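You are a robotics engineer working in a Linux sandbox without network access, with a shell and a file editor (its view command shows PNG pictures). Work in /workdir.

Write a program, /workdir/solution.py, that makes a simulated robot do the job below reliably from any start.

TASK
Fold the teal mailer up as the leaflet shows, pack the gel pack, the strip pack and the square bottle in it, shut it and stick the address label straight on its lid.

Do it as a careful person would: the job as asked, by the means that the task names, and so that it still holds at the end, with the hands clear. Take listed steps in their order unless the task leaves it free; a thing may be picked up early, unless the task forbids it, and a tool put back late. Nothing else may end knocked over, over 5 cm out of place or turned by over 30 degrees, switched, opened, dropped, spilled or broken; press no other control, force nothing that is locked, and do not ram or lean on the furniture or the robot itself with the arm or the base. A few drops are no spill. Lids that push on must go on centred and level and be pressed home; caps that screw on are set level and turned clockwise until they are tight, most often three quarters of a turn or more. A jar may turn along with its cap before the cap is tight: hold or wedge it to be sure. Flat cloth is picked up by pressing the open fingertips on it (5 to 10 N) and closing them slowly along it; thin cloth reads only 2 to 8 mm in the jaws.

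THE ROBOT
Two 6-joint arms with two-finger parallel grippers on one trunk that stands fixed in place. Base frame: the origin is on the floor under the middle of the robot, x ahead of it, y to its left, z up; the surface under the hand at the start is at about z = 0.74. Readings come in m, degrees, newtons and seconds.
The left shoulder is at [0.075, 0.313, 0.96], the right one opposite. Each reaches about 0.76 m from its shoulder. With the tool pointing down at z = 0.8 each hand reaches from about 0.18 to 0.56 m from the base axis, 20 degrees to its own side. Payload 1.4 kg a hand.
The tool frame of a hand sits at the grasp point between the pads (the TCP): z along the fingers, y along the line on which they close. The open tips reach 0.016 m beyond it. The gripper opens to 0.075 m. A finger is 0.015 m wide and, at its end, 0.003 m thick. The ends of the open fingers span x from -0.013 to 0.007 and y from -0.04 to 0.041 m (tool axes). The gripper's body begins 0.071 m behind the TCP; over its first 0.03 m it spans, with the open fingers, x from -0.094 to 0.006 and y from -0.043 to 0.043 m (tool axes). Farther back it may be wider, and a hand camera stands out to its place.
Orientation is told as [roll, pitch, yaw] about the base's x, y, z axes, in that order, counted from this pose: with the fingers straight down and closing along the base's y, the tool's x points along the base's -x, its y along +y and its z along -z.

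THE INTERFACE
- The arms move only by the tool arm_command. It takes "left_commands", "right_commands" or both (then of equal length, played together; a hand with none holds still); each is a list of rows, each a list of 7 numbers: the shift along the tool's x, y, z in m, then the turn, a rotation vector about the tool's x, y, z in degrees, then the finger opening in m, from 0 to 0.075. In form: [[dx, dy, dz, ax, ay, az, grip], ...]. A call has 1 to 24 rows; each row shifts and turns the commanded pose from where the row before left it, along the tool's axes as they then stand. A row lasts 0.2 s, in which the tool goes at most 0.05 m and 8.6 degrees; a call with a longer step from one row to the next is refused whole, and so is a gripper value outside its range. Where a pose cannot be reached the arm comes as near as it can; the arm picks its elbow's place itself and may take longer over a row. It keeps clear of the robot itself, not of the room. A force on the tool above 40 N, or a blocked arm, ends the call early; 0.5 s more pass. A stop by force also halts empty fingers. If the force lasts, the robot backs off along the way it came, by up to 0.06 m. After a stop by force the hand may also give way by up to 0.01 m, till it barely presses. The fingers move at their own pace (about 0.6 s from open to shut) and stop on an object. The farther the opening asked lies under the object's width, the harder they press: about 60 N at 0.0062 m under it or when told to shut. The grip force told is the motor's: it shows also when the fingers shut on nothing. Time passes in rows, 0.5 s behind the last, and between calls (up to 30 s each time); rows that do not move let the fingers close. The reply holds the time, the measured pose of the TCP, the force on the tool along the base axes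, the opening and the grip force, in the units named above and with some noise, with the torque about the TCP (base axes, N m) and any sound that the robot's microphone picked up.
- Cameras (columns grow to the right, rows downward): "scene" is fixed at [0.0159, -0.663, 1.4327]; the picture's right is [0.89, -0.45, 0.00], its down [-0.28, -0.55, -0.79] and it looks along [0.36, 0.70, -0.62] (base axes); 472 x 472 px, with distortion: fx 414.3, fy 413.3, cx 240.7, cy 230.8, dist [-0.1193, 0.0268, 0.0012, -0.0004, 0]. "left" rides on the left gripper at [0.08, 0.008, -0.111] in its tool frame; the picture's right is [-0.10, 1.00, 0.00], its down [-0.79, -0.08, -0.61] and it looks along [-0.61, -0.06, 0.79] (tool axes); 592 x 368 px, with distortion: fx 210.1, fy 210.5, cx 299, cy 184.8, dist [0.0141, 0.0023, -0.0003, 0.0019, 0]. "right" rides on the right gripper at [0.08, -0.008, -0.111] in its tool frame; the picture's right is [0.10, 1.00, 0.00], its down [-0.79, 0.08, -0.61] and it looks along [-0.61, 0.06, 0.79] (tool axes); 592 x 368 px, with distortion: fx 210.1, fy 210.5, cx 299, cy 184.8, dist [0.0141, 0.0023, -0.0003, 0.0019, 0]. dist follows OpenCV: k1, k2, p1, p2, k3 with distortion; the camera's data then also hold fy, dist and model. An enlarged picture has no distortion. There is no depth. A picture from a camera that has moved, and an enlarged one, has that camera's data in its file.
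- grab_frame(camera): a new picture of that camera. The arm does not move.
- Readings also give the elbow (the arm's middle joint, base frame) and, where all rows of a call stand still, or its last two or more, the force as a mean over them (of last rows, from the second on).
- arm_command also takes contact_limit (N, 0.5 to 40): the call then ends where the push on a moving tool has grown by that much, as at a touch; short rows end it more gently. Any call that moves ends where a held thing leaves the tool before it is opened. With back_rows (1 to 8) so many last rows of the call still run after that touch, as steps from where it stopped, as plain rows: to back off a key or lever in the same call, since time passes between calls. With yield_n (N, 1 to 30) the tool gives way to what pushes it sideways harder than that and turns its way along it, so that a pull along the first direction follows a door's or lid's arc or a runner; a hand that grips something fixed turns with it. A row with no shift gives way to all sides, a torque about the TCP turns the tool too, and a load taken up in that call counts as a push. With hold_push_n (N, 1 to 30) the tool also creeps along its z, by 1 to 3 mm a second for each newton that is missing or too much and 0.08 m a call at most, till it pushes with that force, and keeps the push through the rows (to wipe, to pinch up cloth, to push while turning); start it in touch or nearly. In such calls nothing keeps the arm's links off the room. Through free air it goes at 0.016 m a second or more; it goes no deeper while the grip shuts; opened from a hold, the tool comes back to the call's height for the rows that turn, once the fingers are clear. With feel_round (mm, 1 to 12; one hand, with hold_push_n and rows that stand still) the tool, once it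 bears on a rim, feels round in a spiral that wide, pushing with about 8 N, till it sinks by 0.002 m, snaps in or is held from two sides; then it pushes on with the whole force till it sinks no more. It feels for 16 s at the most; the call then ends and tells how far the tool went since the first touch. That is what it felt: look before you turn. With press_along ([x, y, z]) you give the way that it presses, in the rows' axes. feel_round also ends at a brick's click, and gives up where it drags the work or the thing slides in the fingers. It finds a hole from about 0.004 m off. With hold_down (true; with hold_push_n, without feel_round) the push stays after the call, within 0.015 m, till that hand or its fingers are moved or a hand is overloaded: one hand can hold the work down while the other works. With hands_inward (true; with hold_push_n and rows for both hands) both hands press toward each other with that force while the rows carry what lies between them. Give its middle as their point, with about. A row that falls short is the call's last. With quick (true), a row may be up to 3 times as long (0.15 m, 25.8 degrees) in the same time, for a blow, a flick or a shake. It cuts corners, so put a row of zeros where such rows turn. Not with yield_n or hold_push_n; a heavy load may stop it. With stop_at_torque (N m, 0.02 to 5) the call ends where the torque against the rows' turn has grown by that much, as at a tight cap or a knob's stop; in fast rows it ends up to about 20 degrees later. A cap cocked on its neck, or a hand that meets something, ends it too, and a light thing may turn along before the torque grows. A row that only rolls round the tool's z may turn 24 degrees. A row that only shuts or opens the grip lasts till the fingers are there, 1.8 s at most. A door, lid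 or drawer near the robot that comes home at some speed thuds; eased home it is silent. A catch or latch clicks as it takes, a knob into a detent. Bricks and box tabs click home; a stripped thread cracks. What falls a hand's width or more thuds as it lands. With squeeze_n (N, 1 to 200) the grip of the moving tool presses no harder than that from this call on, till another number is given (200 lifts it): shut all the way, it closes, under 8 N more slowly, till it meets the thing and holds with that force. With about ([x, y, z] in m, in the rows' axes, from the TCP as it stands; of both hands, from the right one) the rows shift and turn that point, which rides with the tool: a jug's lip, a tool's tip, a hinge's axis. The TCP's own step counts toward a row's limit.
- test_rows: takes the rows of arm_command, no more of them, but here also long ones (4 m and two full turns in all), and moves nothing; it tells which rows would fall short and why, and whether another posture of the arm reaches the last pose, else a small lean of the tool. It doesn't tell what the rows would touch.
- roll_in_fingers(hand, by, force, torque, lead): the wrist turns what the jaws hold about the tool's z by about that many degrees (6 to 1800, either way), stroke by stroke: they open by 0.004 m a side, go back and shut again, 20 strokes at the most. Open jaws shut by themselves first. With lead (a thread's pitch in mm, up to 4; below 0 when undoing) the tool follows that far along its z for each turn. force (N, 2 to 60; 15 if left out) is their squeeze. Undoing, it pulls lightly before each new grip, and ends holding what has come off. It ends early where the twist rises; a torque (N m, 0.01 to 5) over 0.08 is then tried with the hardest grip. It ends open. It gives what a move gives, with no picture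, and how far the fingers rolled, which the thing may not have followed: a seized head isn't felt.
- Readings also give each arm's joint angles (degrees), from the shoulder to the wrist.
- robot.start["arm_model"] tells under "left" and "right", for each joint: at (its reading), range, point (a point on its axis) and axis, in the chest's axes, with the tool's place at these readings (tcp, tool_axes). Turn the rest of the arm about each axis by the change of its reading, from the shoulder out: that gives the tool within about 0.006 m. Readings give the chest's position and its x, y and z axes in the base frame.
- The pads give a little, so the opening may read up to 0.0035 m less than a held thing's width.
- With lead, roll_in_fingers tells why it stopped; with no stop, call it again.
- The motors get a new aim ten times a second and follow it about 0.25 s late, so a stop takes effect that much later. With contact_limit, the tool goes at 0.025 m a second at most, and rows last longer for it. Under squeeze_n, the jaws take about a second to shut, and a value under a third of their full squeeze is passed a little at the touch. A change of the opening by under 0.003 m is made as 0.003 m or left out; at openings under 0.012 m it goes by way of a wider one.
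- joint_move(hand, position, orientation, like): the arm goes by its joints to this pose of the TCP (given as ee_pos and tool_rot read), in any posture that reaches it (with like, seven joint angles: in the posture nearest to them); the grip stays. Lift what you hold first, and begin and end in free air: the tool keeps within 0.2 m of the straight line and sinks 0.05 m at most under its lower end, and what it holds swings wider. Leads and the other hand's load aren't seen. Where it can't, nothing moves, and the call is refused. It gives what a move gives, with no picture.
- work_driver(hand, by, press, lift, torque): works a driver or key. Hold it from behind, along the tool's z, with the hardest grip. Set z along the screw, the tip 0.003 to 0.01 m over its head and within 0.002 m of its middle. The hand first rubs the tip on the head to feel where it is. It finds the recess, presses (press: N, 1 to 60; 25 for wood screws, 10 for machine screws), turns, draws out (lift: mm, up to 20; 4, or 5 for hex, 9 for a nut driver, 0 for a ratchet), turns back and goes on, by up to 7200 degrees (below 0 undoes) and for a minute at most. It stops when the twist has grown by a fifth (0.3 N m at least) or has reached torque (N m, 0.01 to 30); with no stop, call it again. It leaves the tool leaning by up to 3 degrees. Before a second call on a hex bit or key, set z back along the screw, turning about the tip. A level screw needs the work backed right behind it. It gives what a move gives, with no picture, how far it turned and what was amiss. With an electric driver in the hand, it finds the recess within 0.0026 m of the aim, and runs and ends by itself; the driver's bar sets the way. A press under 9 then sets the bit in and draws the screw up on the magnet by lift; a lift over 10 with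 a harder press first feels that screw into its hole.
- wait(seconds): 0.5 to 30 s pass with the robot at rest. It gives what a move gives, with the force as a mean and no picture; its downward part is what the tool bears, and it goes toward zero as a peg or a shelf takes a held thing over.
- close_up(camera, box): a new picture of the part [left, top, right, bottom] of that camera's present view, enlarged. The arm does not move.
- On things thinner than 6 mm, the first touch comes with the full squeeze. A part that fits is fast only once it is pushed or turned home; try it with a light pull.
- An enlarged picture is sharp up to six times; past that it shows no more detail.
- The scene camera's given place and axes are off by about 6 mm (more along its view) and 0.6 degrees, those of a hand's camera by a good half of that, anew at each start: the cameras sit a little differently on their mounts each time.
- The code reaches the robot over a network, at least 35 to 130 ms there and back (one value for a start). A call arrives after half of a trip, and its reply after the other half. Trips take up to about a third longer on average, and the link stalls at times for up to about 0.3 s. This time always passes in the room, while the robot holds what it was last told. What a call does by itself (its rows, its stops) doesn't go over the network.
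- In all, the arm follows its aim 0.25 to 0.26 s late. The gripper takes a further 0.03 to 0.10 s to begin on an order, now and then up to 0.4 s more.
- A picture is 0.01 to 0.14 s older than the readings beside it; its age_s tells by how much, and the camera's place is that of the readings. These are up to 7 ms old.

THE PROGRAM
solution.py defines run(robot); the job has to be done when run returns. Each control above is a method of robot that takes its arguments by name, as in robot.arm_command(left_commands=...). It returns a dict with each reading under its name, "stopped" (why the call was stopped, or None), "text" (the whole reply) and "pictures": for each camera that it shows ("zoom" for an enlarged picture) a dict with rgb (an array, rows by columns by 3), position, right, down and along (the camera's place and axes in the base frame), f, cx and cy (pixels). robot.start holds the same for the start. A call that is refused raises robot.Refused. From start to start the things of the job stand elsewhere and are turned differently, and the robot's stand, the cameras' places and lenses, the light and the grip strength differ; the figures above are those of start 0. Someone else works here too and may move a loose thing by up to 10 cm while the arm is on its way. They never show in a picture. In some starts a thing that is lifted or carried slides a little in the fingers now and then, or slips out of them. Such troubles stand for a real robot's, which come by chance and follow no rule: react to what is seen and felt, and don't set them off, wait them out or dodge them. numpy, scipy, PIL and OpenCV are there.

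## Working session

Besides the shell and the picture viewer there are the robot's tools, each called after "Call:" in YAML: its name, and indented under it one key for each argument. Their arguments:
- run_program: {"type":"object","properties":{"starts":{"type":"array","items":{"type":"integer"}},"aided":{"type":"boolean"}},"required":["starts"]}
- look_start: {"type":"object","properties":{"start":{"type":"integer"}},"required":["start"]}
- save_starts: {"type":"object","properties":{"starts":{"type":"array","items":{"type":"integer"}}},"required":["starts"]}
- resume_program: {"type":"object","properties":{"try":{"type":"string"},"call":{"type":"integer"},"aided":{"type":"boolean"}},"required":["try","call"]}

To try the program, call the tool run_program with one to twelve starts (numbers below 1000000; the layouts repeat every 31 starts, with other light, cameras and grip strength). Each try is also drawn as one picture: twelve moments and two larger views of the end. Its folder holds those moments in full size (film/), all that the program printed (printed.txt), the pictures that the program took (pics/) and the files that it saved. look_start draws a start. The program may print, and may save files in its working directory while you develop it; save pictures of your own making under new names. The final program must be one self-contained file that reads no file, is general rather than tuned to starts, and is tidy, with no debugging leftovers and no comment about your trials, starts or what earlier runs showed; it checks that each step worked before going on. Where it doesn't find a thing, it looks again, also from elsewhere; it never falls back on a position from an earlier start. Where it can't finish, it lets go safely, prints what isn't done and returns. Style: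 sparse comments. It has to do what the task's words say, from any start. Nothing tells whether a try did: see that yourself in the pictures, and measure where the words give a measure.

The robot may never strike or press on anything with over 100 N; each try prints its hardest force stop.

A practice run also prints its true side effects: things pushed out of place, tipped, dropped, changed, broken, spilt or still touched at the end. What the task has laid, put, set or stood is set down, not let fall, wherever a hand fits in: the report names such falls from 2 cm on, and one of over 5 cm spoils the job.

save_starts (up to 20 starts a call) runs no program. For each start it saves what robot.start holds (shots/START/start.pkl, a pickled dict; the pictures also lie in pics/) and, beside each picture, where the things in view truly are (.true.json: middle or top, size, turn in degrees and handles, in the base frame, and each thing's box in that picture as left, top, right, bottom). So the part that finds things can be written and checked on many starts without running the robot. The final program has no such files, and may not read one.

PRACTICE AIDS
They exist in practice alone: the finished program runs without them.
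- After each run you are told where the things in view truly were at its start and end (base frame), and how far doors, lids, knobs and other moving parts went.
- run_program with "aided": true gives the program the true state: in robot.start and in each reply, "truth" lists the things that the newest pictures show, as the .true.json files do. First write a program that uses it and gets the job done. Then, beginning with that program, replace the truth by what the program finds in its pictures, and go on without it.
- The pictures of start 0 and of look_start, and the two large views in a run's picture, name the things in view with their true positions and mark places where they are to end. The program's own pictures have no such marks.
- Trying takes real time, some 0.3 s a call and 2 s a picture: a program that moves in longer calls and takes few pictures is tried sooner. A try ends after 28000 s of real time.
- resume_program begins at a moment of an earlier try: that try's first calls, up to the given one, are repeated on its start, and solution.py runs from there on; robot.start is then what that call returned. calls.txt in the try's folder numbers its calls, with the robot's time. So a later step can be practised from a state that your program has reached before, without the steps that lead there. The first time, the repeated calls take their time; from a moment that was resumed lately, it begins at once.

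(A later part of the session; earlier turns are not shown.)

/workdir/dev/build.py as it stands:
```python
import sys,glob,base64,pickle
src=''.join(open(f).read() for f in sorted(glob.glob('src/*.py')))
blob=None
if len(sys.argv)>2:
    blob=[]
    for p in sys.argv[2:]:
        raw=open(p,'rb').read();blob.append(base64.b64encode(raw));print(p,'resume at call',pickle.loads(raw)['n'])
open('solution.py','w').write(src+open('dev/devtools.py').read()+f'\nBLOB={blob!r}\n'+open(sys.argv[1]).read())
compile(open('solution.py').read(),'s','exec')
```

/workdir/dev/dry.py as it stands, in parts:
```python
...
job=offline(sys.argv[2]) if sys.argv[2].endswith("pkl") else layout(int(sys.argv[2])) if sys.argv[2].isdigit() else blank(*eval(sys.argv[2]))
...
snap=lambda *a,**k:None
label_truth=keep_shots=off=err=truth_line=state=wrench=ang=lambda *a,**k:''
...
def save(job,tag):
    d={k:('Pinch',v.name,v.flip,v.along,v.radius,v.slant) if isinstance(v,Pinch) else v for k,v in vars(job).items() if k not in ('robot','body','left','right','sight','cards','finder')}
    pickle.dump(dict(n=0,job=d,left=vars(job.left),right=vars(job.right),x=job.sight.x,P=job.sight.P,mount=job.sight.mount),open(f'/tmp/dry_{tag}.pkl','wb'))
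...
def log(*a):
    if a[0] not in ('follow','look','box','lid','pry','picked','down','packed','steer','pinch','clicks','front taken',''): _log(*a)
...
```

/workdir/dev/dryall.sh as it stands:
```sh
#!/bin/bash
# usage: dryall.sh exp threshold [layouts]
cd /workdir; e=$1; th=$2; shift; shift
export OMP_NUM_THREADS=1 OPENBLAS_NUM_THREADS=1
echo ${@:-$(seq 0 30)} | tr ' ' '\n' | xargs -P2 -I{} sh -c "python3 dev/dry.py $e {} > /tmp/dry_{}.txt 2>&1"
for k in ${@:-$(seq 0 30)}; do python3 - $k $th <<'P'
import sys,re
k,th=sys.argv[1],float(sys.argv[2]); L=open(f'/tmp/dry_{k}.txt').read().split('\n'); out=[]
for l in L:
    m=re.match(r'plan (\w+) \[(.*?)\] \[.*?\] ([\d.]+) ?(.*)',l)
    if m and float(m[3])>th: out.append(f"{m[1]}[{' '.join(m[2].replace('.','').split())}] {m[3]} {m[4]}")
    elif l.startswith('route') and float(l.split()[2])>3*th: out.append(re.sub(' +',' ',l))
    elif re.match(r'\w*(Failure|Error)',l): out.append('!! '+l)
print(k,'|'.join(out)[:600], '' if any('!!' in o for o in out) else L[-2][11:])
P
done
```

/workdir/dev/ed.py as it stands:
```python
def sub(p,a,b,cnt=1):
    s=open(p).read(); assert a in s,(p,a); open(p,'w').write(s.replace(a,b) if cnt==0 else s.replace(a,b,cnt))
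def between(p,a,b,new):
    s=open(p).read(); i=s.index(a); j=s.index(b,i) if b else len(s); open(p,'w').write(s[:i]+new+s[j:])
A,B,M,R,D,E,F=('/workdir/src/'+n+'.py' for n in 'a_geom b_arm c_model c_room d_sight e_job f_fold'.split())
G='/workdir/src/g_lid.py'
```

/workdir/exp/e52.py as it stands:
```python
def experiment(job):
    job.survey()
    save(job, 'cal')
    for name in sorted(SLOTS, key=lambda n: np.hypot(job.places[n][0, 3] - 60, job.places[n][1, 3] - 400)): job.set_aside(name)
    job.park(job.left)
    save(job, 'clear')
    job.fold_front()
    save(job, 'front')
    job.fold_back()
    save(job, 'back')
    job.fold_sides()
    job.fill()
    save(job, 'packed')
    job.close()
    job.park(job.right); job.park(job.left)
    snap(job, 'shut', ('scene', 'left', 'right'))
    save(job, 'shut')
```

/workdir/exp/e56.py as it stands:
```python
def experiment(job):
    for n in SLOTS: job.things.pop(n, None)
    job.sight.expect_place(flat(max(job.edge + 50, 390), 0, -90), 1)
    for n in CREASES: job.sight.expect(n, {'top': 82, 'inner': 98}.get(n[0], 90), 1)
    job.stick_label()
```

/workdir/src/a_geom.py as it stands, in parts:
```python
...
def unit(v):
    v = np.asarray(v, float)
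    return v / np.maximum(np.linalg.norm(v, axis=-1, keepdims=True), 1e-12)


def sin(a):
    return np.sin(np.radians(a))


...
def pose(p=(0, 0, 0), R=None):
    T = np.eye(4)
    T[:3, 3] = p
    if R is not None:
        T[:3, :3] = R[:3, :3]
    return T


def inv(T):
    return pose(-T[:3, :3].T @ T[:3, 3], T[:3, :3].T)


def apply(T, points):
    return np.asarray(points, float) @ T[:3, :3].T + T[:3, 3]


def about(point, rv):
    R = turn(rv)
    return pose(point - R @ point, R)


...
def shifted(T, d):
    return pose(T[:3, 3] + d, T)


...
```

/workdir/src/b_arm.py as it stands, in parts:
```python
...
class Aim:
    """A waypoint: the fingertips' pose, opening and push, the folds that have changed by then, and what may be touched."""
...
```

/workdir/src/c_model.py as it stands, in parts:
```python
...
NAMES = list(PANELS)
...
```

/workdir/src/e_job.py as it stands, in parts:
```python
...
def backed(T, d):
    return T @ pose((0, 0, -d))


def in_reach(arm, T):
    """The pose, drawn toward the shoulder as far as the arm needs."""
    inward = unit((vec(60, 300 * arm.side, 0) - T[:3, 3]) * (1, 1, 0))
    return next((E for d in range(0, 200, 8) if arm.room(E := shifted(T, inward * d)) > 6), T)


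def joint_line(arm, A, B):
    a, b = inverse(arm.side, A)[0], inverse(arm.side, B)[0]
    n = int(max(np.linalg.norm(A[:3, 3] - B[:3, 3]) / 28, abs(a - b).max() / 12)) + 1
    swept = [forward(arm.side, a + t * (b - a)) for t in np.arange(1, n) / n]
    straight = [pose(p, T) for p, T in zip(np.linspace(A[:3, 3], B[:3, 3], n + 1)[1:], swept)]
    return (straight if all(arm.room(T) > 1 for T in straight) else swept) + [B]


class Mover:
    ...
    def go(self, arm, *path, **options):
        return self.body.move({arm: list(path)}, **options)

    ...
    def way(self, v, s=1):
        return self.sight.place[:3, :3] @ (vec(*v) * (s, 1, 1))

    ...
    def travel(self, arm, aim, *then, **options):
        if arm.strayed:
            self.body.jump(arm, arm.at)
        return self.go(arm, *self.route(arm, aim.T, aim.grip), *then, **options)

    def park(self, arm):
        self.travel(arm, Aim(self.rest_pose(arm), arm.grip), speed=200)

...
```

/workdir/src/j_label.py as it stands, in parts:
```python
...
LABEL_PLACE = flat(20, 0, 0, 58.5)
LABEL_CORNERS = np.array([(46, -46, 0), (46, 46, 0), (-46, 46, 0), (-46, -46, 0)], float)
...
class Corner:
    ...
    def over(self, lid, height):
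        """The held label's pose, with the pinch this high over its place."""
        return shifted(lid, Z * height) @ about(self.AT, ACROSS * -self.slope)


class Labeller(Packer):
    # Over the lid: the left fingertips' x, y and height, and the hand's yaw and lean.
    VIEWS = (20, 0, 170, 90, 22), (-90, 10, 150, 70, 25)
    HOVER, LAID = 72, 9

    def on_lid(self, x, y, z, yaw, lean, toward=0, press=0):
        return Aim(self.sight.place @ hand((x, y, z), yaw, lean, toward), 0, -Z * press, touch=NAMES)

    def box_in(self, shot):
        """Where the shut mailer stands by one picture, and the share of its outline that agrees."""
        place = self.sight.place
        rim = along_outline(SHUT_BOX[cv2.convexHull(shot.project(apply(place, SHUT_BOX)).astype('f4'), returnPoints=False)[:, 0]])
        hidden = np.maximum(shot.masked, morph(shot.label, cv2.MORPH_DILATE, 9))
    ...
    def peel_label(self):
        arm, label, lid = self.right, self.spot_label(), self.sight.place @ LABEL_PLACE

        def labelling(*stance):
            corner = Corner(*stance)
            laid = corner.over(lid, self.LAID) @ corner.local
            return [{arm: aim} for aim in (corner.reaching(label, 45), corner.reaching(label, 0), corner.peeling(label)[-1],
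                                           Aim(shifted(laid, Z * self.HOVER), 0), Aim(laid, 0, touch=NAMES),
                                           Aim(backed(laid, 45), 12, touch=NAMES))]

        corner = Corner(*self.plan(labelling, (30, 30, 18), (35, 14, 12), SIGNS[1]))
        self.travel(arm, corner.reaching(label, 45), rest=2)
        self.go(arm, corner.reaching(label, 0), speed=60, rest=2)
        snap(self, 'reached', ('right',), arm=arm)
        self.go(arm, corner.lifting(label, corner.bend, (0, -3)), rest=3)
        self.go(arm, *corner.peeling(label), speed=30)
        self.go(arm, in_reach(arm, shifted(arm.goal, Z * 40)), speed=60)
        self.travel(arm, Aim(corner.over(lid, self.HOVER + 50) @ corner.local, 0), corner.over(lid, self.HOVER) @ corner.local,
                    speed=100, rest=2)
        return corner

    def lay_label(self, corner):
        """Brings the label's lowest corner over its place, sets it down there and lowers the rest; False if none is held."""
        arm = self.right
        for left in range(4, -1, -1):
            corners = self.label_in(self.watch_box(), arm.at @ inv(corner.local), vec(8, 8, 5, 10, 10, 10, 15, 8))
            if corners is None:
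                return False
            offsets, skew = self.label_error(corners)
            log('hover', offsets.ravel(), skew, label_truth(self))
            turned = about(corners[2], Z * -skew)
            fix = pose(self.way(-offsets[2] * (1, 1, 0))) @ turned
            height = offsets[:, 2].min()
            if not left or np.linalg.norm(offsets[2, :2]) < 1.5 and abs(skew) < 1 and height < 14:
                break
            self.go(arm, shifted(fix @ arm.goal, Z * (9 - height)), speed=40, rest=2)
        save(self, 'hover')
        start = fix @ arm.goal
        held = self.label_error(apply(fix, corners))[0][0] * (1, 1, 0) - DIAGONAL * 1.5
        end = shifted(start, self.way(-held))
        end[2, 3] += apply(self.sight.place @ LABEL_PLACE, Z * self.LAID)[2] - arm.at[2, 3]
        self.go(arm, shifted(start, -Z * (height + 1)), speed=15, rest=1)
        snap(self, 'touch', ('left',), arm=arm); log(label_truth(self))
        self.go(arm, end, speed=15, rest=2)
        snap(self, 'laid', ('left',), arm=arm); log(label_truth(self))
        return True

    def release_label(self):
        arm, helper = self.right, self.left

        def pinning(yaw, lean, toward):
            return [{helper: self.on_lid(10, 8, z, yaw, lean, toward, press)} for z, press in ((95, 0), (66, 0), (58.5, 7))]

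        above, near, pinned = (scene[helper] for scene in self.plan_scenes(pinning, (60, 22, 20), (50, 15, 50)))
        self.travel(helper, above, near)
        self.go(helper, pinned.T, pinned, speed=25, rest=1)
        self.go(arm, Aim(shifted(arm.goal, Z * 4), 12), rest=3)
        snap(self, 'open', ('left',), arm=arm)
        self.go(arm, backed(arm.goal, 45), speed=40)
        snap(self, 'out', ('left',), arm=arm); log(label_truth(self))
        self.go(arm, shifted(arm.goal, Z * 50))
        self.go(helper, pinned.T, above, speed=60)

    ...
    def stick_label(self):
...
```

```bash
cd /workdir; cat > /tmp/e.py <<'E'
exec(open('/workdir/dev/ed.py').read())
J='/workdir/src/j_label.py'
between(J,"            turned = about(corners[2], Z * -skew)","    def release_label(",'''            height = offsets[2, 2]
            fix = pose(self.way(-offsets[2])) @ about(corners[2], Z * -skew)
            if not left or np.linalg.norm(offsets[2, :2]) < 2.5 and abs(skew) < 2 and height < 18:
                break
            self.go(arm, shifted(fix @ arm.at, Z * 11), speed=40, rest=2)
        save(self, 'hover')
        lid, start = self.sight.place @ LABEL_PLACE, fix @ arm.at
        pivot = apply(lid, LABEL_CORNERS[2])
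        first, last = start[:3, 3] - pivot, apply(lid, apply(inv(lid), start[:3, 3]) * 0) - pivot
        self.go(arm, shifted(start, Z * 6), start, speed=15, rest=1)
        snap(self, 'touch', ('left',), arm=arm); log(label_truth(self))
        self.go(arm, *[pose(pivot + p, start) for p in swing(first, last)], speed=20, rest=2)
        snap(self, 'laid', ('left',), arm=arm); log(label_truth(self))
        return True

''')
sub(J,"""        first, last = start[:3, 3] - pivot, apply(lid, apply(inv(lid), start[:3, 3]) * 0) - pivot
""","""        first = start[:3, 3] - pivot
        last = unit(first * (1, 1, 0)) * (np.linalg.norm(first) - 1.5) + Z * self.LAID
""")
sub(J,"""        self.go(arm, *[pose(pivot + p, start) for p in swing(first, last)], speed=20, rest=2)
""","""        swing = unit(np.linspace(first, last, 7)) * np.linspace(*np.linalg.norm([first, last], axis=1), 7)[:, None]
        self.go(arm, *[pose(pivot + p, start) for p in swing[1:]], speed=20, rest=2)
""")
sub(J,"        self.go(arm, in_reach(arm, shifted(arm.goal, Z * 40)), speed=60)\n","")
sub(J,"""        self.travel(arm, Aim(corner.over(lid, self.HOVER + 50) @ corner.local, 0), corner.over(lid, self.HOVER) @ corner.local,
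                    speed=100, rest=2)
""","""        hover = corner.over(lid, 35 + 112 * sin(corner.slope)) @ corner.local
        self.go(arm, *joint_line(arm, arm.goal, shifted(hover, Z * 20)), hover, speed=100, rest=2)
""")
sub(J,"shifted(laid, Z * self.HOVER)","shifted(laid, Z * 90)")
sub(J,"    HOVER, LAID = 72, 9\n","    LAID = 9\n")
E
python3 /tmp/e.py; time dev/dryall.sh exp/e56.py 0.3; grep -h "plan labelling" /tmp/dry_[0-9]*.txt | cut -c16-90
```

```text
0  97 cpu 2.3
1  95 cpu 2.3
2  104 cpu 2.0
3  97 cpu 2.6
4  96 cpu 2.1
5  104 cpu 2.4
6  103 cpu 2.3
7 labelling[1 31 30 30] 0.45 5r.trunk=8 99 cpu 3.3
8 labelling[1 28 37 30] 0.77 5r.trunk=4 97 cpu 2.8
9  101 cpu 2.1
10  99 cpu 2.2
11  99 cpu 2.4
12  103 cpu 1.9
13 labelling[1 33 30 30] 0.31 5r.trunk=11 98 cpu 2.8
14 labelling[1 4 30 30] 0.74 4r.trunk=10 5r.trunk=6 99 cpu 2.8
15 labelling[1 16 30 30] 0.88 5r.trunk=1 98 cpu 3.1
16 labelling[1 20 30 30] 1.49 5r.trunk=-4 98 cpu 3.4
17  102 cpu 1.8
18  103 cpu 2.1
19  103 cpu 2.1
20  104 cpu 2.2
21  97 cpu 2.6
22  103 cpu 2.0
23  101 cpu 1.9
24 labelling[1 36 44 29] 0.61 0r.trunk=8 5r.trunk=12 97 cpu 2.6
25 labelling[1 1 30 30] 2.2 4r.trunk=-1 5r.trunk=-1 100 cpu 3.1
26  101 cpu 2.1
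27  97 cpu 2.6
28  99 cpu 2.1
29  102 cpu 2.0
30  97 cpu 1.8
[ 1. 42. 30. 29.] [ 6. 35. 19. 50. 50. 50.] 0.0 
[ 1. 50. 38. 25.] [10. 27. 19. 15.  7. 50.] 0.0 
[ 1. 34. 30. 30.] [ 4. 43. 11. 50. 50. 50.] 0.26 5r.trunk=11
[ 1. 36. 44. 30.] [ 5. 45. 12. 50. 50. 50.] 0.25 
[-1. 37. 30. 26.] [ 7. 53. 20. 50. 50. 50.] 0.0 
[ 1. 33. 30. 30.] [ 4. 43. 11. 50. 50. 50.] 0.31 5r.trunk=11
[ 1.  4. 30. 30.] [ 9. 54.  6. 50. 50. 50.] 0.74 4r.trunk=10 5r.trunk=6
[ 1. 16. 30. 30.] [ 6. 59.  1. 50. 50. 50.] 0.88 5r.trunk=1
[ 1. 20. 30. 30.] [ 6. 56. -4. 50. 50. 50.] 1.49 5r.trunk=-4
[-1. 38. 31. 28.] [ 6. 56. 19. 50. 50. 50.] 0.0 
[-1. 38. 30. 28.] [ 6. 56. 19. 50. 50. 50.] 0.0 
[-1. 38. 30. 28.] [ 6. 56. 19. 50. 50. 50.] 0.0 
[-1. 33. 28. 30.] [ 6. 55. 19. 50. 50. 50.] 0.0 
[-1. 38. 30. 28.] [ 6. 56. 19. 50. 50. 50.] 0.0 
[ 1. 48. 30. 26.] [ 7. 29. 19. 50. 50. 50.] 0.0 
[-1. 38. 30. 28.] [ 6. 56. 19. 50. 50. 50.] 0.0 
[-1. 38. 30. 28.] [ 6. 56. 19. 50. 50. 50.] 0.0 
[ 1. 36. 44. 29.] [ 4. 46.  8. 50. 50. 50.] 0.61 0r.trunk=8 5r.trunk=12
[ 1.  1. 30. 30.] [ 4. 53. -1. 50. 50. 50.] 2.2 4r.trunk=-1 5r.trunk=-1
[ 1. 41. 30. 29.] [ 6. 35. 19. 50. 50. 50.] 0.0 
[ 1. 43. 30. 29.] [ 6. 34. 19. 50. 50. 50.] 0.0 
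[ 1. 28. 30. 30.] [ 6. 48. 11. 50. 50. 50.] 0.21 5r.trunk=11
[-1. 37. 30. 26.] [ 7. 53. 20. 50. 50. 50.] 0.0 
[ 1. 39. 30. 28.] [ 5. 37. 14. 50. 50. 50.] 0.09 
[ 1. 47. 30. 24.] [ 7. 29. 20. 50. 50. 50.] 0.0 
[ 1. 45. 32. 28.] [ 6. 32. 19. 50. 50. 50.] 0.0 
[-1. 33. 21. 30.] [ 6. 55. 19. 50. 50. 50.] 0.0 
[-1. 28. 22. 30.] [ 6. 51. 19. 50. 50. 50.] 0.0 
[ 1. 31. 30. 30.] [ 4. 45.  8. 50. 50. 50.] 0.45 5r.trunk=8
[ 1. 28. 37. 30.] [ 4. 52.  4. 50. 50. 50.] 0.77 5r.trunk=4
[-1. 38. 30. 28.] [ 6. 56. 19. 50. 50. 50.] 0.0 
real	0m47.833s
user	1m30.169s
sys	0m2.745s
```

```bash
cd /workdir; cat > /tmp/e.py <<'E'
exec(open('/workdir/dev/ed.py').read())
J='/workdir/src/j_label.py'
sub(J,"(30, 30, 18), (35, 14, 12)","(30, 32, 22), (35, 12, 18)")
sub(J,"shifted(hover, Z * 20))","shifted(hover, Z * 40))")
sub(J,"Aim(backed(laid, 45), 12, touch=NAMES)","Aim(backed(laid, 35), 12, touch=NAMES)")
sub(J,"backed(arm.goal, 45), speed=40","backed(arm.goal, 35), speed=40")
E
python3 /tmp/e.py; dev/dryall.sh exp/e56.py 0.3 | grep -v "^[0-9]*  "; cat >> exp/e52.py <<'E'
    job.stick_label()
    job.park(job.left)
    snap(job, 'end', ('scene',))
E
python3 dev/dry.py exp/e52.py 3 2>&1 | tail -3 | cut -c1-200; python3 dev/build.py exp/e52.py
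```

```text
24 labelling[1 35 43 33] 0.42 0r.trunk=8 96 cpu 3.2
  File "<string>", line 1700, in fold_side
  File "<string>", line 1077, in plan
NoRoom: the hands have no room
```

Call:
run_program:
  starts: [7,29,23,20,0,3,4,6,12,16,18,30]
  aided: true

```text
start 7: the program ran to its end; ended at 614 s after 419 calls; force stops 1, the hardest at 40 N; side effects: wj mailer lid is still touched; wj mailer left dust is still touched; picture: runs/090_start7/film.png
truly, at the start (base frame, m): teal mailer middle [0.366, -0.105, 0.742], turned -28.0 degrees; gel pack middle [0.497, 0.347, 0.748], turned 65.0 degrees; teal mailer inside top [0.368, -0.102, 0.743], turned -28.0 degrees; strip pack middle [0.275, 0.154, 0.748], turned 10.0 degrees; square bottle middle [0.325, 0.263, 0.755], turned 125.0 degrees; address label middle [0.476, -0.406, 0.815], turned -72.0 degrees; teal mailer front wall middle [0.328, -0.178, 0.742], turned to -0.0 degrees (shut 90.0, open 0.0); teal mailer left outer wall middle [0.254, -0.046, 0.742], turned to -0.1 degrees (shut 90.0, open 0.0); teal mailer left front ear middle [0.223, -0.122, 0.742], turned to -0.0 degrees (shut 90.0, open 0.0); teal mailer back wall middle [0.405, -0.032, 0.742], turned to -0.1 degrees (shut 90.0, open 0.0); teal mailer left wall top middle [0.225, -0.03, 0.742], turned to -0.0 degrees (shut 90.0, open 0.0); teal mailer left back ear middle [0.3, 0.022, 0.742], turned to -0.0 degrees (shut 90.0, open 0.0); teal mailer left inner wall middle [0.197, -0.016, 0.741], turned to -0.0 degrees (shut 90.0, open 0.0); teal mailer right outer wall middle [0.479, -0.165, 0.742], turned to -0.0 degrees (shut 90.0, open 0.0); teal mailer right front ear middle [0.433, -0.233, 0.742], turned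 to -0.0 degrees (shut 90.0, open 0.0); teal mailer lid middle [0.444, 0.04, 0.742], turned to -0.0 degrees (shut 90.0, open 0.0)
truly, at the end (base frame, m): teal mailer middle [0.304, 0.006, 0.747], turned -70.0 degrees; gel pack middle [0.504, 0.504, 0.748], turned 59.0 degrees; teal mailer inside top [0.308, 0.008, 0.748], turned -70.0 degrees; strip pack middle [0.339, 0.385, 0.748], turned -1.0 degrees; square bottle middle [0.323, 0.501, 0.755], turned 119.0 degrees; address label middle [0.476, -0.406, 0.815], turned -72.0 degrees; teal mailer left lid wing middle [0.38, 0.148, 0.808], turned to 0.4 degrees (shut 90.0, open 0.0); teal mailer right inner wall middle [0.362, -0.146, 0.782], turned to 3.6 degrees (shut 90.0, open 0.0); teal mailer left back ear middle [0.34, 0.145, 0.749], turned to 1.3 degrees (shut 90.0, open 0.0); teal mailer lid middle [0.417, 0.046, 0.807], turned to 65.5 degrees (shut 90.0, open 0.0); teal mailer right wall top middle [0.358, -0.142, 0.751], turned to 75.9 degrees (shut 90.0, open 0.0); teal mailer right back ear middle [0.42, -0.078, 0.748], turned to -1.1 degrees (shut 90.0, open 0.0); teal mailer right lid wing middle [0.453, -0.056, 0.808], turned to 0.5 degrees (shut 90.0, open 0.0); teal mailer back wall middle [0.382, 0.034, 0.749], turned to 19.7 degrees (shut 90.0, open 0.0); teal mailer right outer wall middle [0.347, -0.114, 0.747], turned to 0.9 degrees (shut 90.0, open 0.0); teal mailer tuck flap middle [0.43, 0.051, 0.884], turned to 0.0 degrees (shut 90.0, open 0.0)
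truly, parts that move: teal mailer front wall turns from 90 (shut) to 0 (open) degrees: -0 at the start, -0 to 152.8 on the way, 80.7 at the end; teal mailer left outer wall turns from 90 (shut) to 0 (open) degrees: -0.1 at the start, -0.1 to 4.4 on the way, 2.3 at the end; teal mailer left front ear turns from 90 (shut) to 0 (open) degrees: -0 at the start, -46.1 to -0 on the way, -13.5 at the end; teal mailer back wall turns from 90 (shut) to 0 (open) degrees: -0.1 at the start, -0.6 to 78.2 on the way, 19.7 at the end; teal mailer left wall top turns from 90 (shut) to 0 (open) degrees: -0 at the start, -0 to 1.7 on the way, 1.3 at the end; teal mailer left back ear turns from 90 (shut) to 0 (open) degrees: -0 at the start, -0 to 1.4 on the way, 1.3 at the end; teal mailer left inner wall turns from 90 (shut) to 0 (open) degrees: -0 at the start, -0 to 1.5 on the way, 1.3 at the end; teal mailer right outer wall turns from 90 (shut) to 0 (open) degrees: -0 at the start, -0.8 to 2.7 on the way, 0.9 at the end
EXC

start 29: the program ran to its end; ended at 1001 s after 642 calls; force stops 0; side effects: wj label is still touched; picture: runs/090_start29/film.png
truly, at the start (base frame, m): teal mailer middle [0.464, -0.009, 0.741], turned -81.0 degrees; gel pack middle [0.536, 0.409, 0.748], turned 38.0 degrees; teal mailer inside top [0.468, -0.008, 0.743], turned -81.0 degrees; strip pack middle [0.643, 0.301, 0.748], turned -40.0 degrees; square bottle middle [0.437, 0.296, 0.755], turned 99.0 degrees; address label middle [0.565, -0.284, 0.815], turned -126.0 degrees; teal mailer front wall middle [0.383, -0.023, 0.741], turned to 0.0 degrees (shut 90.0, open 0.0); teal mailer left inner wall middle [0.433, 0.18, 0.741], turned to 0.0 degrees (shut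 90.0, open 0.0); teal mailer right front ear middle [0.403, -0.14, 0.741], turned to -0.0 degrees (shut 90.0, open 0.0); teal mailer left wall top middle [0.438, 0.149, 0.741], turned to 0.0 degrees (shut 90.0, open 0.0); teal mailer left front ear middle [0.364, 0.094, 0.741], turned to -0.0 degrees (shut 90.0, open 0.0); teal mailer left outer wall middle [0.443, 0.117, 0.741], turned to -0.0 degrees (shut 90.0, open 0.0); teal mailer right outer wall middle [0.485, -0.135, 0.741], turned to -0.0 degrees (shut 90.0, open 0.0); teal mailer right wall top middle [0.491, -0.167, 0.741], turned to 0.0 degrees (shut 90.0, open 0.0); teal mailer left back ear middle [0.525, 0.121, 0.741], turned to 0.0 degrees (shut 90.0, open 0.0); teal mailer right inner wall middle [0.496, -0.198, 0.741], turned to 0.0 degrees (shut 90.0, open 0.0)
truly, at the end (base frame, m): address label middle [0.392, -0.03, 0.849], turned -89.0 degrees; teal mailer lid middle [0.381, -0.018, 0.797], turned to 91.2 degrees (shut 90.0, open 0.0); teal mailer left wall top middle [0.395, 0.076, 0.8], turned to 80.6 degrees (shut 90.0, open 0.0); teal mailer right wall top middle [0.366, -0.112, 0.8], turned to 80.9 degrees (shut 90.0, open 0.0); teal mailer right lid wing middle [0.369, -0.099, 0.777], turned to 103.2 degrees (shut 90.0, open 0.0); teal mailer right inner wall middle [0.367, -0.108, 0.772], turned to 98.3 degrees (shut 90.0, open 0.0); teal mailer left lid wing middle [0.394, 0.063, 0.777], turned to 103.3 degrees (shut 90.0, open 0.0); teal mailer right front ear middle [0.336, -0.107, 0.769], turned to 89.5 degrees (shut 90.0, open 0.0); teal mailer right outer wall middle [0.366, -0.115, 0.771], turned to 89.6 degrees (shut 90.0, open 0.0); teal mailer left inner wall middle [0.395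, 0.072, 0.772], turned to 98.5 degrees (shut 90.0, open 0.0); teal mailer front wall middle [0.327, -0.01, 0.77], turned to 89.1 degrees (shut 90.0, open 0.0); teal mailer tuck flap middle [0.33, -0.01, 0.769], turned to 88.3 degrees (shut 90.0, open 0.0); teal mailer left outer wall middle [0.396, 0.079, 0.771], turned to 89.6 degrees (shut 90.0, open 0.0); teal mailer left front ear middle [0.365, 0.081, 0.769], turned to 89.5 degrees (shut 90.0, open 0.0); teal mailer back wall middle [0.434, -0.026, 0.771], turned to 91.3 degrees (shut 90.0, open 0.0); label feeder middle [0.594, -0.306, 0.777], turned -126.0 degrees
truly, parts that move: teal mailer front wall turns from 90 (shut) to 0 (open) degrees: 0 at the start, 0 to 153.6 on the way, 89.1 at the end; teal mailer left inner wall turns from 90 (shut) to 0 (open) degrees: 0 at the start, 0 to 109.6 on the way, 98.5 at the end; teal mailer right front ear turns from 90 (shut) to 0 (open) degrees: -0 at the start, -49 to 143 on the way, 89.5 at the end; teal mailer left wall top turns from 90 (shut) to 0 (open) degrees: 0 at the start, 0 to 98.6 on the way, 80.6 at the end; teal mailer left front ear turns from 90 (shut) to 0 (open) degrees: -0 at the start, -49 to 145.2 on the way, 89.5 at the end; teal mailer left outer wall turns from 90 (shut) to 0 (open) degrees: -0 at the start, -0 to 90.5 on the way, 89.6 at the end; teal mailer right outer wall turns from 90 (shut) to 0 (open) degrees: -0 at the start, -0 to 90.4 on the way, 89.6 at the end; teal mailer right wall top turns from 90 (shut) to 0 (open) degrees: 0 at the start, 0 to 98.2 on the way, 80.9 at the end
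EXC

start 23: the program ran to its end; ended at 367 s after 191 calls; force stops 1, the hardest at 40 N; side effects: wj mailer left dust is still touched; picture: runs/090_start23/film.png
truly, at the start (base frame, m): teal mailer middle [0.45, 0.081, 0.742], turned -142.0 degrees; gel pack middle [0.385, 0.301, 0.748], turned -141.0 degrees; teal mailer inside top [0.452, 0.078, 0.743], turned -142.0 degrees; strip pack middle [0.634, 0.337, 0.748], turned 88.0 degrees; square bottle middle [0.435, 0.442, 0.755], turned -30.0 degrees; address label middle [0.586, -0.255, 0.815], turned -94.0 degrees; teal mailer right inner wall middle [0.298, -0.035, 0.742], turned to -0.0 degrees (shut 90.0, open 0.0); teal mailer right wall top middle [0.323, -0.016, 0.742], turned to -0.0 degrees (shut 90.0, open 0.0); teal mailer right outer wall middle [0.349, 0.004, 0.742], turned to -0.0 degrees (shut 90.0, open 0.0); teal mailer front wall middle [0.4, 0.147, 0.742], turned to -0.0 degrees (shut 90.0, open 0.0); teal mailer right front ear middle [0.306, 0.074, 0.742], turned to -0.0 degrees (shut 90.0, open 0.0); teal mailer left front ear middle [0.494, 0.218, 0.742], turned to -0.0 degrees (shut 90.0, open 0.0); teal mailer right back ear middle [0.405, -0.056, 0.742], turned to -0.0 degrees (shut 90.0, open 0.0); teal mailer left outer wall middle [0.551, 0.159, 0.742], turned to -0.0 degrees (shut 90.0, open 0.0); teal mailer right lid wing middle [0.465, -0.115, 0.742], turned to -0.0 degrees (shut 90.0, open 0.0); teal mailer left wall top middle [0.577, 0.179, 0.742], turned to -0.0 degrees (shut 90.0, open 0.0)
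truly, at the end (base frame, m): teal mailer middle [0.27, 0.003, 0.75], turned -96.0 degrees; gel pack middle [0.341, 0.505, 0.748], turned -121.0 degrees; teal mailer inside top [0.274, 0.003, 0.752], turned -96.0 degrees; strip pack middle [0.504, 0.498, 0.748], turned 149.0 degrees; square bottle middle [0.435, 0.442, 0.755], turned -30.0 degrees; address label middle [0.586, -0.255, 0.815], turned -94.0 degrees; teal mailer left lid wing middle [0.364, 0.108, 0.844], turned to 25.0 degrees (shut 90.0, open 0.0); teal mailer left back ear middle [0.351, 0.116, 0.765], turned to 1.9 degrees (shut 90.0, open 0.0); teal mailer lid middle [0.362, 0.002, 0.85], turned to 27.7 degrees (shut 90.0, open 0.0); teal mailer back wall middle [0.34, -0.002, 0.775], turned to 56.2 degrees (shut 90.0, open 0.0); teal mailer tuck flap middle [0.371, 0.007, 0.928], turned to 0.1 degrees (shut 90.0, open 0.0); teal mailer left outer wall middle [0.283, 0.13, 0.742], turned to 2.8 degrees (shut 90.0, open 0.0); teal mailer left wall top middle [0.286, 0.162, 0.741], turned to 1.7 degrees (shut 90.0, open 0.0); teal mailer left inner wall middle [0.289, 0.194, 0.742], turned to 1.1 degrees (shut 90.0, open 0.0); teal mailer left front ear middle [0.217, 0.127, 0.769], turned to -27.0 degrees (shut 90.0, open 0.0); teal mailer front wall middle [0.216, 0.011, 0.779], turned to 88.3 degrees (shut 90.0, open 0.0)
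truly, parts that move: teal mailer right inner wall turns from 90 (shut) to 0 (open) degrees: -0 at the start, -0 to -0 on the way, -0 at the end; teal mailer right wall top turns from 90 (shut) to 0 (open) degrees: -0 at the start, -0 to -0 on the way, 0 at the end; teal mailer right outer wall turns from 90 (shut) to 0 (open) degrees: -0 at the start, -0 to 3.7 on the way, 0.7 at the end; teal mailer front wall turns from 90 (shut) to 0 (open) degrees: -0 at the start, -0 to 154.9 on the way, 88.3 at the end; teal mailer right front ear turns from 90 (shut) to 0 (open) degrees: -0 at the start, -53.7 to 0.4 on the way, -23.1 at the end; teal mailer left front ear turns from 90 (shut) to 0 (open) degrees: -0 at the start, -53.7 to 0.4 on the way, -27 at the end; teal mailer right back ear turns from 90 (shut) to 0 (open) degrees: -0 at the start, -0 to 1.6 on the way, 1.4 at the end; teal mailer left outer wall turns from 90 (shut) to 0 (open) degrees: -0 at the start, -0 to 2.8 on the way, 2.8 at the end
EXC

start 20: the program ran to its end; ended at 940 s after 589 calls; force stops 0; side effects: none; picture: runs/090_start20/film.png
truly, at the start (base frame, m): teal mailer middle [0.358, -0.155, 0.742], turned -56.0 degrees; gel pack middle [0.423, 0.174, 0.748], turned -161.0 degrees; teal mailer inside top [0.362, -0.153, 0.743], turned -56.0 degrees; strip pack middle [0.388, 0.281, 0.748], turned 96.0 degrees; square bottle middle [0.313, 0.133, 0.755], turned -64.0 degrees; address label middle [0.499, -0.391, 0.815], turned -114.0 degrees; teal mailer front wall middle [0.29, -0.202, 0.742], turned to -0.0 degrees (shut 90.0, open 0.0); teal mailer right front ear middle [0.358, -0.299, 0.742], turned to -0.0 degrees (shut 90.0, open 0.0);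 teal mailer right outer wall middle [0.43, -0.26, 0.742], turned to -0.0 degrees (shut 90.0, open 0.0); teal mailer back wall middle [0.427, -0.108, 0.742], turned to -0.0 degrees (shut 90.0, open 0.0); teal mailer right wall top middle [0.449, -0.287, 0.742], turned to -0.0 degrees (shut 90.0, open 0.0); teal mailer left front ear middle [0.224, -0.103, 0.742], turned to -0.0 degrees (shut 90.0, open 0.0); teal mailer right back ear middle [0.493, -0.207, 0.742], turned to -0.0 degrees (shut 90.0, open 0.0); teal mailer left outer wall middle [0.286, -0.05, 0.742], turned to -0.0 degrees (shut 90.0, open 0.0); teal mailer left inner wall middle [0.25, 0.003, 0.742], turned to -0.0 degrees (shut 90.0, open 0.0); teal mailer right inner wall middle [0.467, -0.313, 0.742], turned to -0.0 degrees (shut 90.0, open 0.0)
truly, at the end (base frame, m): teal mailer middle [0.377, -0.012, 0.741], turned -86.0 degrees; address label middle [0.382, -0.037, 0.799], turned -83.0 degrees; teal mailer right wall top middle [0.384, -0.107, 0.8], turned to 82.0 degrees (shut 90.0, open 0.0); teal mailer left wall top middle [0.37, 0.083, 0.8], turned to 80.9 degrees (shut 90.0, open 0.0); teal mailer right outer wall middle [0.385, -0.11, 0.771], turned to 89.6 degrees (shut 90.0, open 0.0); teal mailer right inner wall middle [0.384, -0.103, 0.772], turned to 97.2 degrees (shut 90.0, open 0.0); teal mailer left front ear middle [0.34, 0.08, 0.769], turned to 89.5 degrees (shut 90.0, open 0.0); teal mailer left outer wall middle [0.37, 0.086, 0.771], turned to 89.6 degrees (shut 90.0, open 0.0); teal mailer left inner wall middle [0.37, 0.079, 0.772], turned to 98.3 degrees (shut 90.0, open 0.0); teal mailer left lid wing middle [0.372, 0.07, 0.777], turned to 103.3 degrees (shut 90.0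, open 0.0); label feeder middle [0.533, -0.406, 0.777], turned -114.0 degrees; teal mailer front wall middle [0.323, -0.016, 0.77], turned to 89.3 degrees (shut 90.0, open 0.0); teal mailer lid middle [0.378, -0.012, 0.797], turned to 91.4 degrees (shut 90.0, open 0.0); teal mailer tuck flap middle [0.326, -0.016, 0.769], turned to 88.1 degrees (shut 90.0, open 0.0); teal mailer back wall middle [0.431, -0.008, 0.771], turned to 91.1 degrees (shut 90.0, open 0.0); manifold lid middle [0.293, 0.679, 0.765], turned -90.0 degrees
truly, parts that move: teal mailer front wall turns from 90 (shut) to 0 (open) degrees: -0 at the start, -0 to 155.7 on the way, 89.3 at the end; teal mailer right front ear turns from 90 (shut) to 0 (open) degrees: -0 at the start, -56.2 to 141.9 on the way, 89.5 at the end; teal mailer right outer wall turns from 90 (shut) to 0 (open) degrees: -0 at the start, -0 to 90.4 on the way, 89.6 at the end; teal mailer back wall turns from 90 (shut) to 0 (open) degrees: -0 at the start, -1.5 to 122 on the way, 91.1 at the end; teal mailer right wall top turns from 90 (shut) to 0 (open) degrees: -0 at the start, -0 to 97.2 on the way, 82 at the end; teal mailer left front ear turns from 90 (shut) to 0 (open) degrees: -0 at the start, -56.2 to 154.3 on the way, 89.5 at the end; teal mailer right back ear turns from 90 (shut) to 0 (open) degrees: -0 at the start, -0 to 147.7 on the way, 89.5 at the end; teal mailer left outer wall turns from 90 (shut) to 0 (open) degrees: -0 at the start, -0 to 90.4 on the way, 89.6 at the end

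start 0: the program ran to its end; ended at 911 s after 638 calls; force stops 1, the hardest at 40 N; side effects: wj label is still touched; picture: runs/090_start0/film.png
truly, at the start (base frame, m): teal mailer middle [0.364, 0.006, 0.741], turned -101.0 degrees; gel pack middle [0.546, 0.207, 0.748], turned 161.0 degrees; teal mailer inside top [0.367, 0.005, 0.743], turned -101.0 degrees; strip pack middle [0.404, 0.346, 0.748], turned -76.0 degrees; square bottle middle [0.312, 0.286, 0.755], turned 113.0 degrees; address label middle [0.407, -0.37, 0.815], turned -76.0 degrees; teal mailer right outer wall middle [0.339, -0.119, 0.741], turned to -0.0 degrees (shut 90.0, open 0.0); teal mailer right front ear middle [0.261, -0.095, 0.741], turned to -0.0 degrees (shut 90.0, open 0.0); teal mailer right wall top middle [0.333, -0.151, 0.741], turned to 0.0 degrees (shut 90.0, open 0.0); teal mailer front wall middle [0.282, 0.022, 0.741], turned to 0.0 degrees (shut 90.0, open 0.0); teal mailer right inner wall middle [0.327, -0.182, 0.741], turned to 0.0 degrees (shut 90.0, open 0.0); teal mailer right back ear middle [0.421, -0.126, 0.741], turned to 0.0 degrees (shut 90.0, open 0.0); teal mailer back wall middle [0.445, -0.01, 0.741], turned to -0.0 degrees (shut 90.0, open 0.0); teal mailer right lid wing middle [0.505, -0.132, 0.741], turned to 0.0 degrees (shut 90.0, open 0.0); teal mailer lid middle [0.525, -0.025, 0.741], turned to -0.0 degrees (shut 90.0, open 0.0); teal mailer left front ear middle [0.306, 0.138, 0.741], turned to -0.0 degrees (shut 90.0, open 0.0)
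truly, at the end (base frame, m): teal mailer middle [0.371, -0.008, 0.741], turned -92.0 degrees; gel pack middle [0.368, 0.034, 0.751], turned 88.0 degrees; address label middle [0.363, -0.038, 0.854], turned -81.0 degrees; teal mailer left wall top middle [0.374, 0.087, 0.8], turned to 80.9 degrees (shut 90.0, open 0.0); teal mailer right wall top middle [0.368, -0.103, 0.8], turned to 80.1 degrees (shut 90.0, open 0.0); teal mailer left lid wing middle [0.371, 0.071, 0.787], turned to 112.0 degrees (shut 90.0, open 0.0); teal mailer right lid wing middle [0.366, -0.09, 0.786], turned to 103.2 degrees (shut 90.0, open 0.0); teal mailer lid middle [0.372, -0.008, 0.806], turned to 81.6 degrees (shut 90.0, open 0.0); teal mailer tuck flap middle [0.32, -0.006, 0.787], turned to 96.7 degrees (shut 90.0, open 0.0); teal mailer left inner wall middle [0.373, 0.084, 0.772], turned to 98.3 degrees (shut 90.0, open 0.0); teal mailer right front ear middle [0.337, -0.102, 0.77], turned to 89.5 degrees (shut 90.0, open 0.0); teal mailer left outer wall middle [0.374, 0.091, 0.771], turned to 89.6 degrees (shut 90.0, open 0.0); teal mailer right inner wall middle [0.368, -0.099, 0.772], turned to 99.1 degrees (shut 90.0, open 0.0); teal mailer right outer wall middle [0.368, -0.106, 0.771], turned to 89.6 degrees (shut 90.0, open 0.0); teal mailer left front ear middle [0.343, 0.088, 0.77], turned to 89.5 degrees (shut 90.0, open 0.0); teal mailer front wall middle [0.316, -0.006, 0.77], turned to 89.0 degrees (shut 90.0, open 0.0)
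truly, parts that move: teal mailer right outer wall turns from 90 (shut) to 0 (open) degrees: -0 at the start, -0 to 90.5 on the way, 89.6 at the end; teal mailer right front ear turns from 90 (shut) to 0 (open) degrees: -0 at the start, -51.7 to 141.8 on the way, 89.5 at the end; teal mailer right wall top turns from 90 (shut) to 0 (open) degrees: 0 at the start, -0.1 to 95.5 on the way, 80.1 at the end; teal mailer front wall turns from 90 (shut) to 0 (open) degrees: 0 at the start, 0 to 154.4 on the way, 89 at the end; teal mailer right inner wall turns from 90 (shut) to 0 (open) degrees: 0 at the start, 0 to 108.7 on the way, 99.1 at the end; teal mailer right back ear turns from 90 (shut) to 0 (open) degrees: 0 at the start, 0 to 149 on the way, 89.5 at the end; teal mailer back wall turns from 90 (shut) to 0 (open) degrees: -0 at the start, -0.9 to 121.3 on the way, 91 at the end; teal mailer right lid wing turns from 90 (shut) to 0 (open) degrees: 0 at the start, 0 to 172 on the way, 103.2 at the end
EXC

start 3: the program ran to its end; ended at 481 s after 321 calls; force stops 0; side effects: wj mailer lid is still touched; wj mailer left dust is still touched; picture: runs/090_start3/film.png
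truly, at the start (base frame, m): teal mailer middle [0.478, -0.064, 0.742], turned 23.0 degrees; gel pack middle [0.409, 0.28, 0.748], turned -32.0 degrees; teal mailer inside top [0.476, -0.061, 0.743], turned 23.0 degrees; strip pack middle [0.644, 0.337, 0.748], turned -155.0 degrees; square bottle middle [0.593, 0.223, 0.755], turned -140.0 degrees; address label middle [0.584, -0.293, 0.815], turned -78.0 degrees; teal mailer tuck flap middle [0.384, 0.159, 0.741], turned to 0.0 degrees (shut 90.0, open 0.0); teal mailer left lid wing middle [0.314, 0.046, 0.742], turned to -0.0 degrees (shut 90.0, open 0.0); teal mailer lid middle [0.414, 0.087, 0.742], turned to 0.0 degrees (shut 90.0, open 0.0); teal mailer left back ear middle [0.337, -0.035, 0.742], turned to -0.0 degrees (shut 90.0, open 0.0); teal mailer left front ear middle [0.4, -0.186, 0.742], turned to -0.0 degrees (shut 90.0, open 0.0); teal mailer right lid wing middle [0.514, 0.13, 0.742], turned to -0.0 degrees (shut 90.0, open 0.0); teal mailer back wall middle [0.446, 0.012, 0.742], turned to -0.0 degrees (shut 90.0, open 0.0); teal mailer left inner wall middle [0.301, -0.139, 0.742], turned to -0.0 degrees (shut 90.0, open 0.0); teal mailer left wall top middle [0.331, -0.126, 0.742], turned to -0.0 degrees (shut 90.0, open 0.0); teal mailer left outer wall middle [0.36, -0.114, 0.742], turned to -0.0 degrees (shut 90.0, open 0.0)
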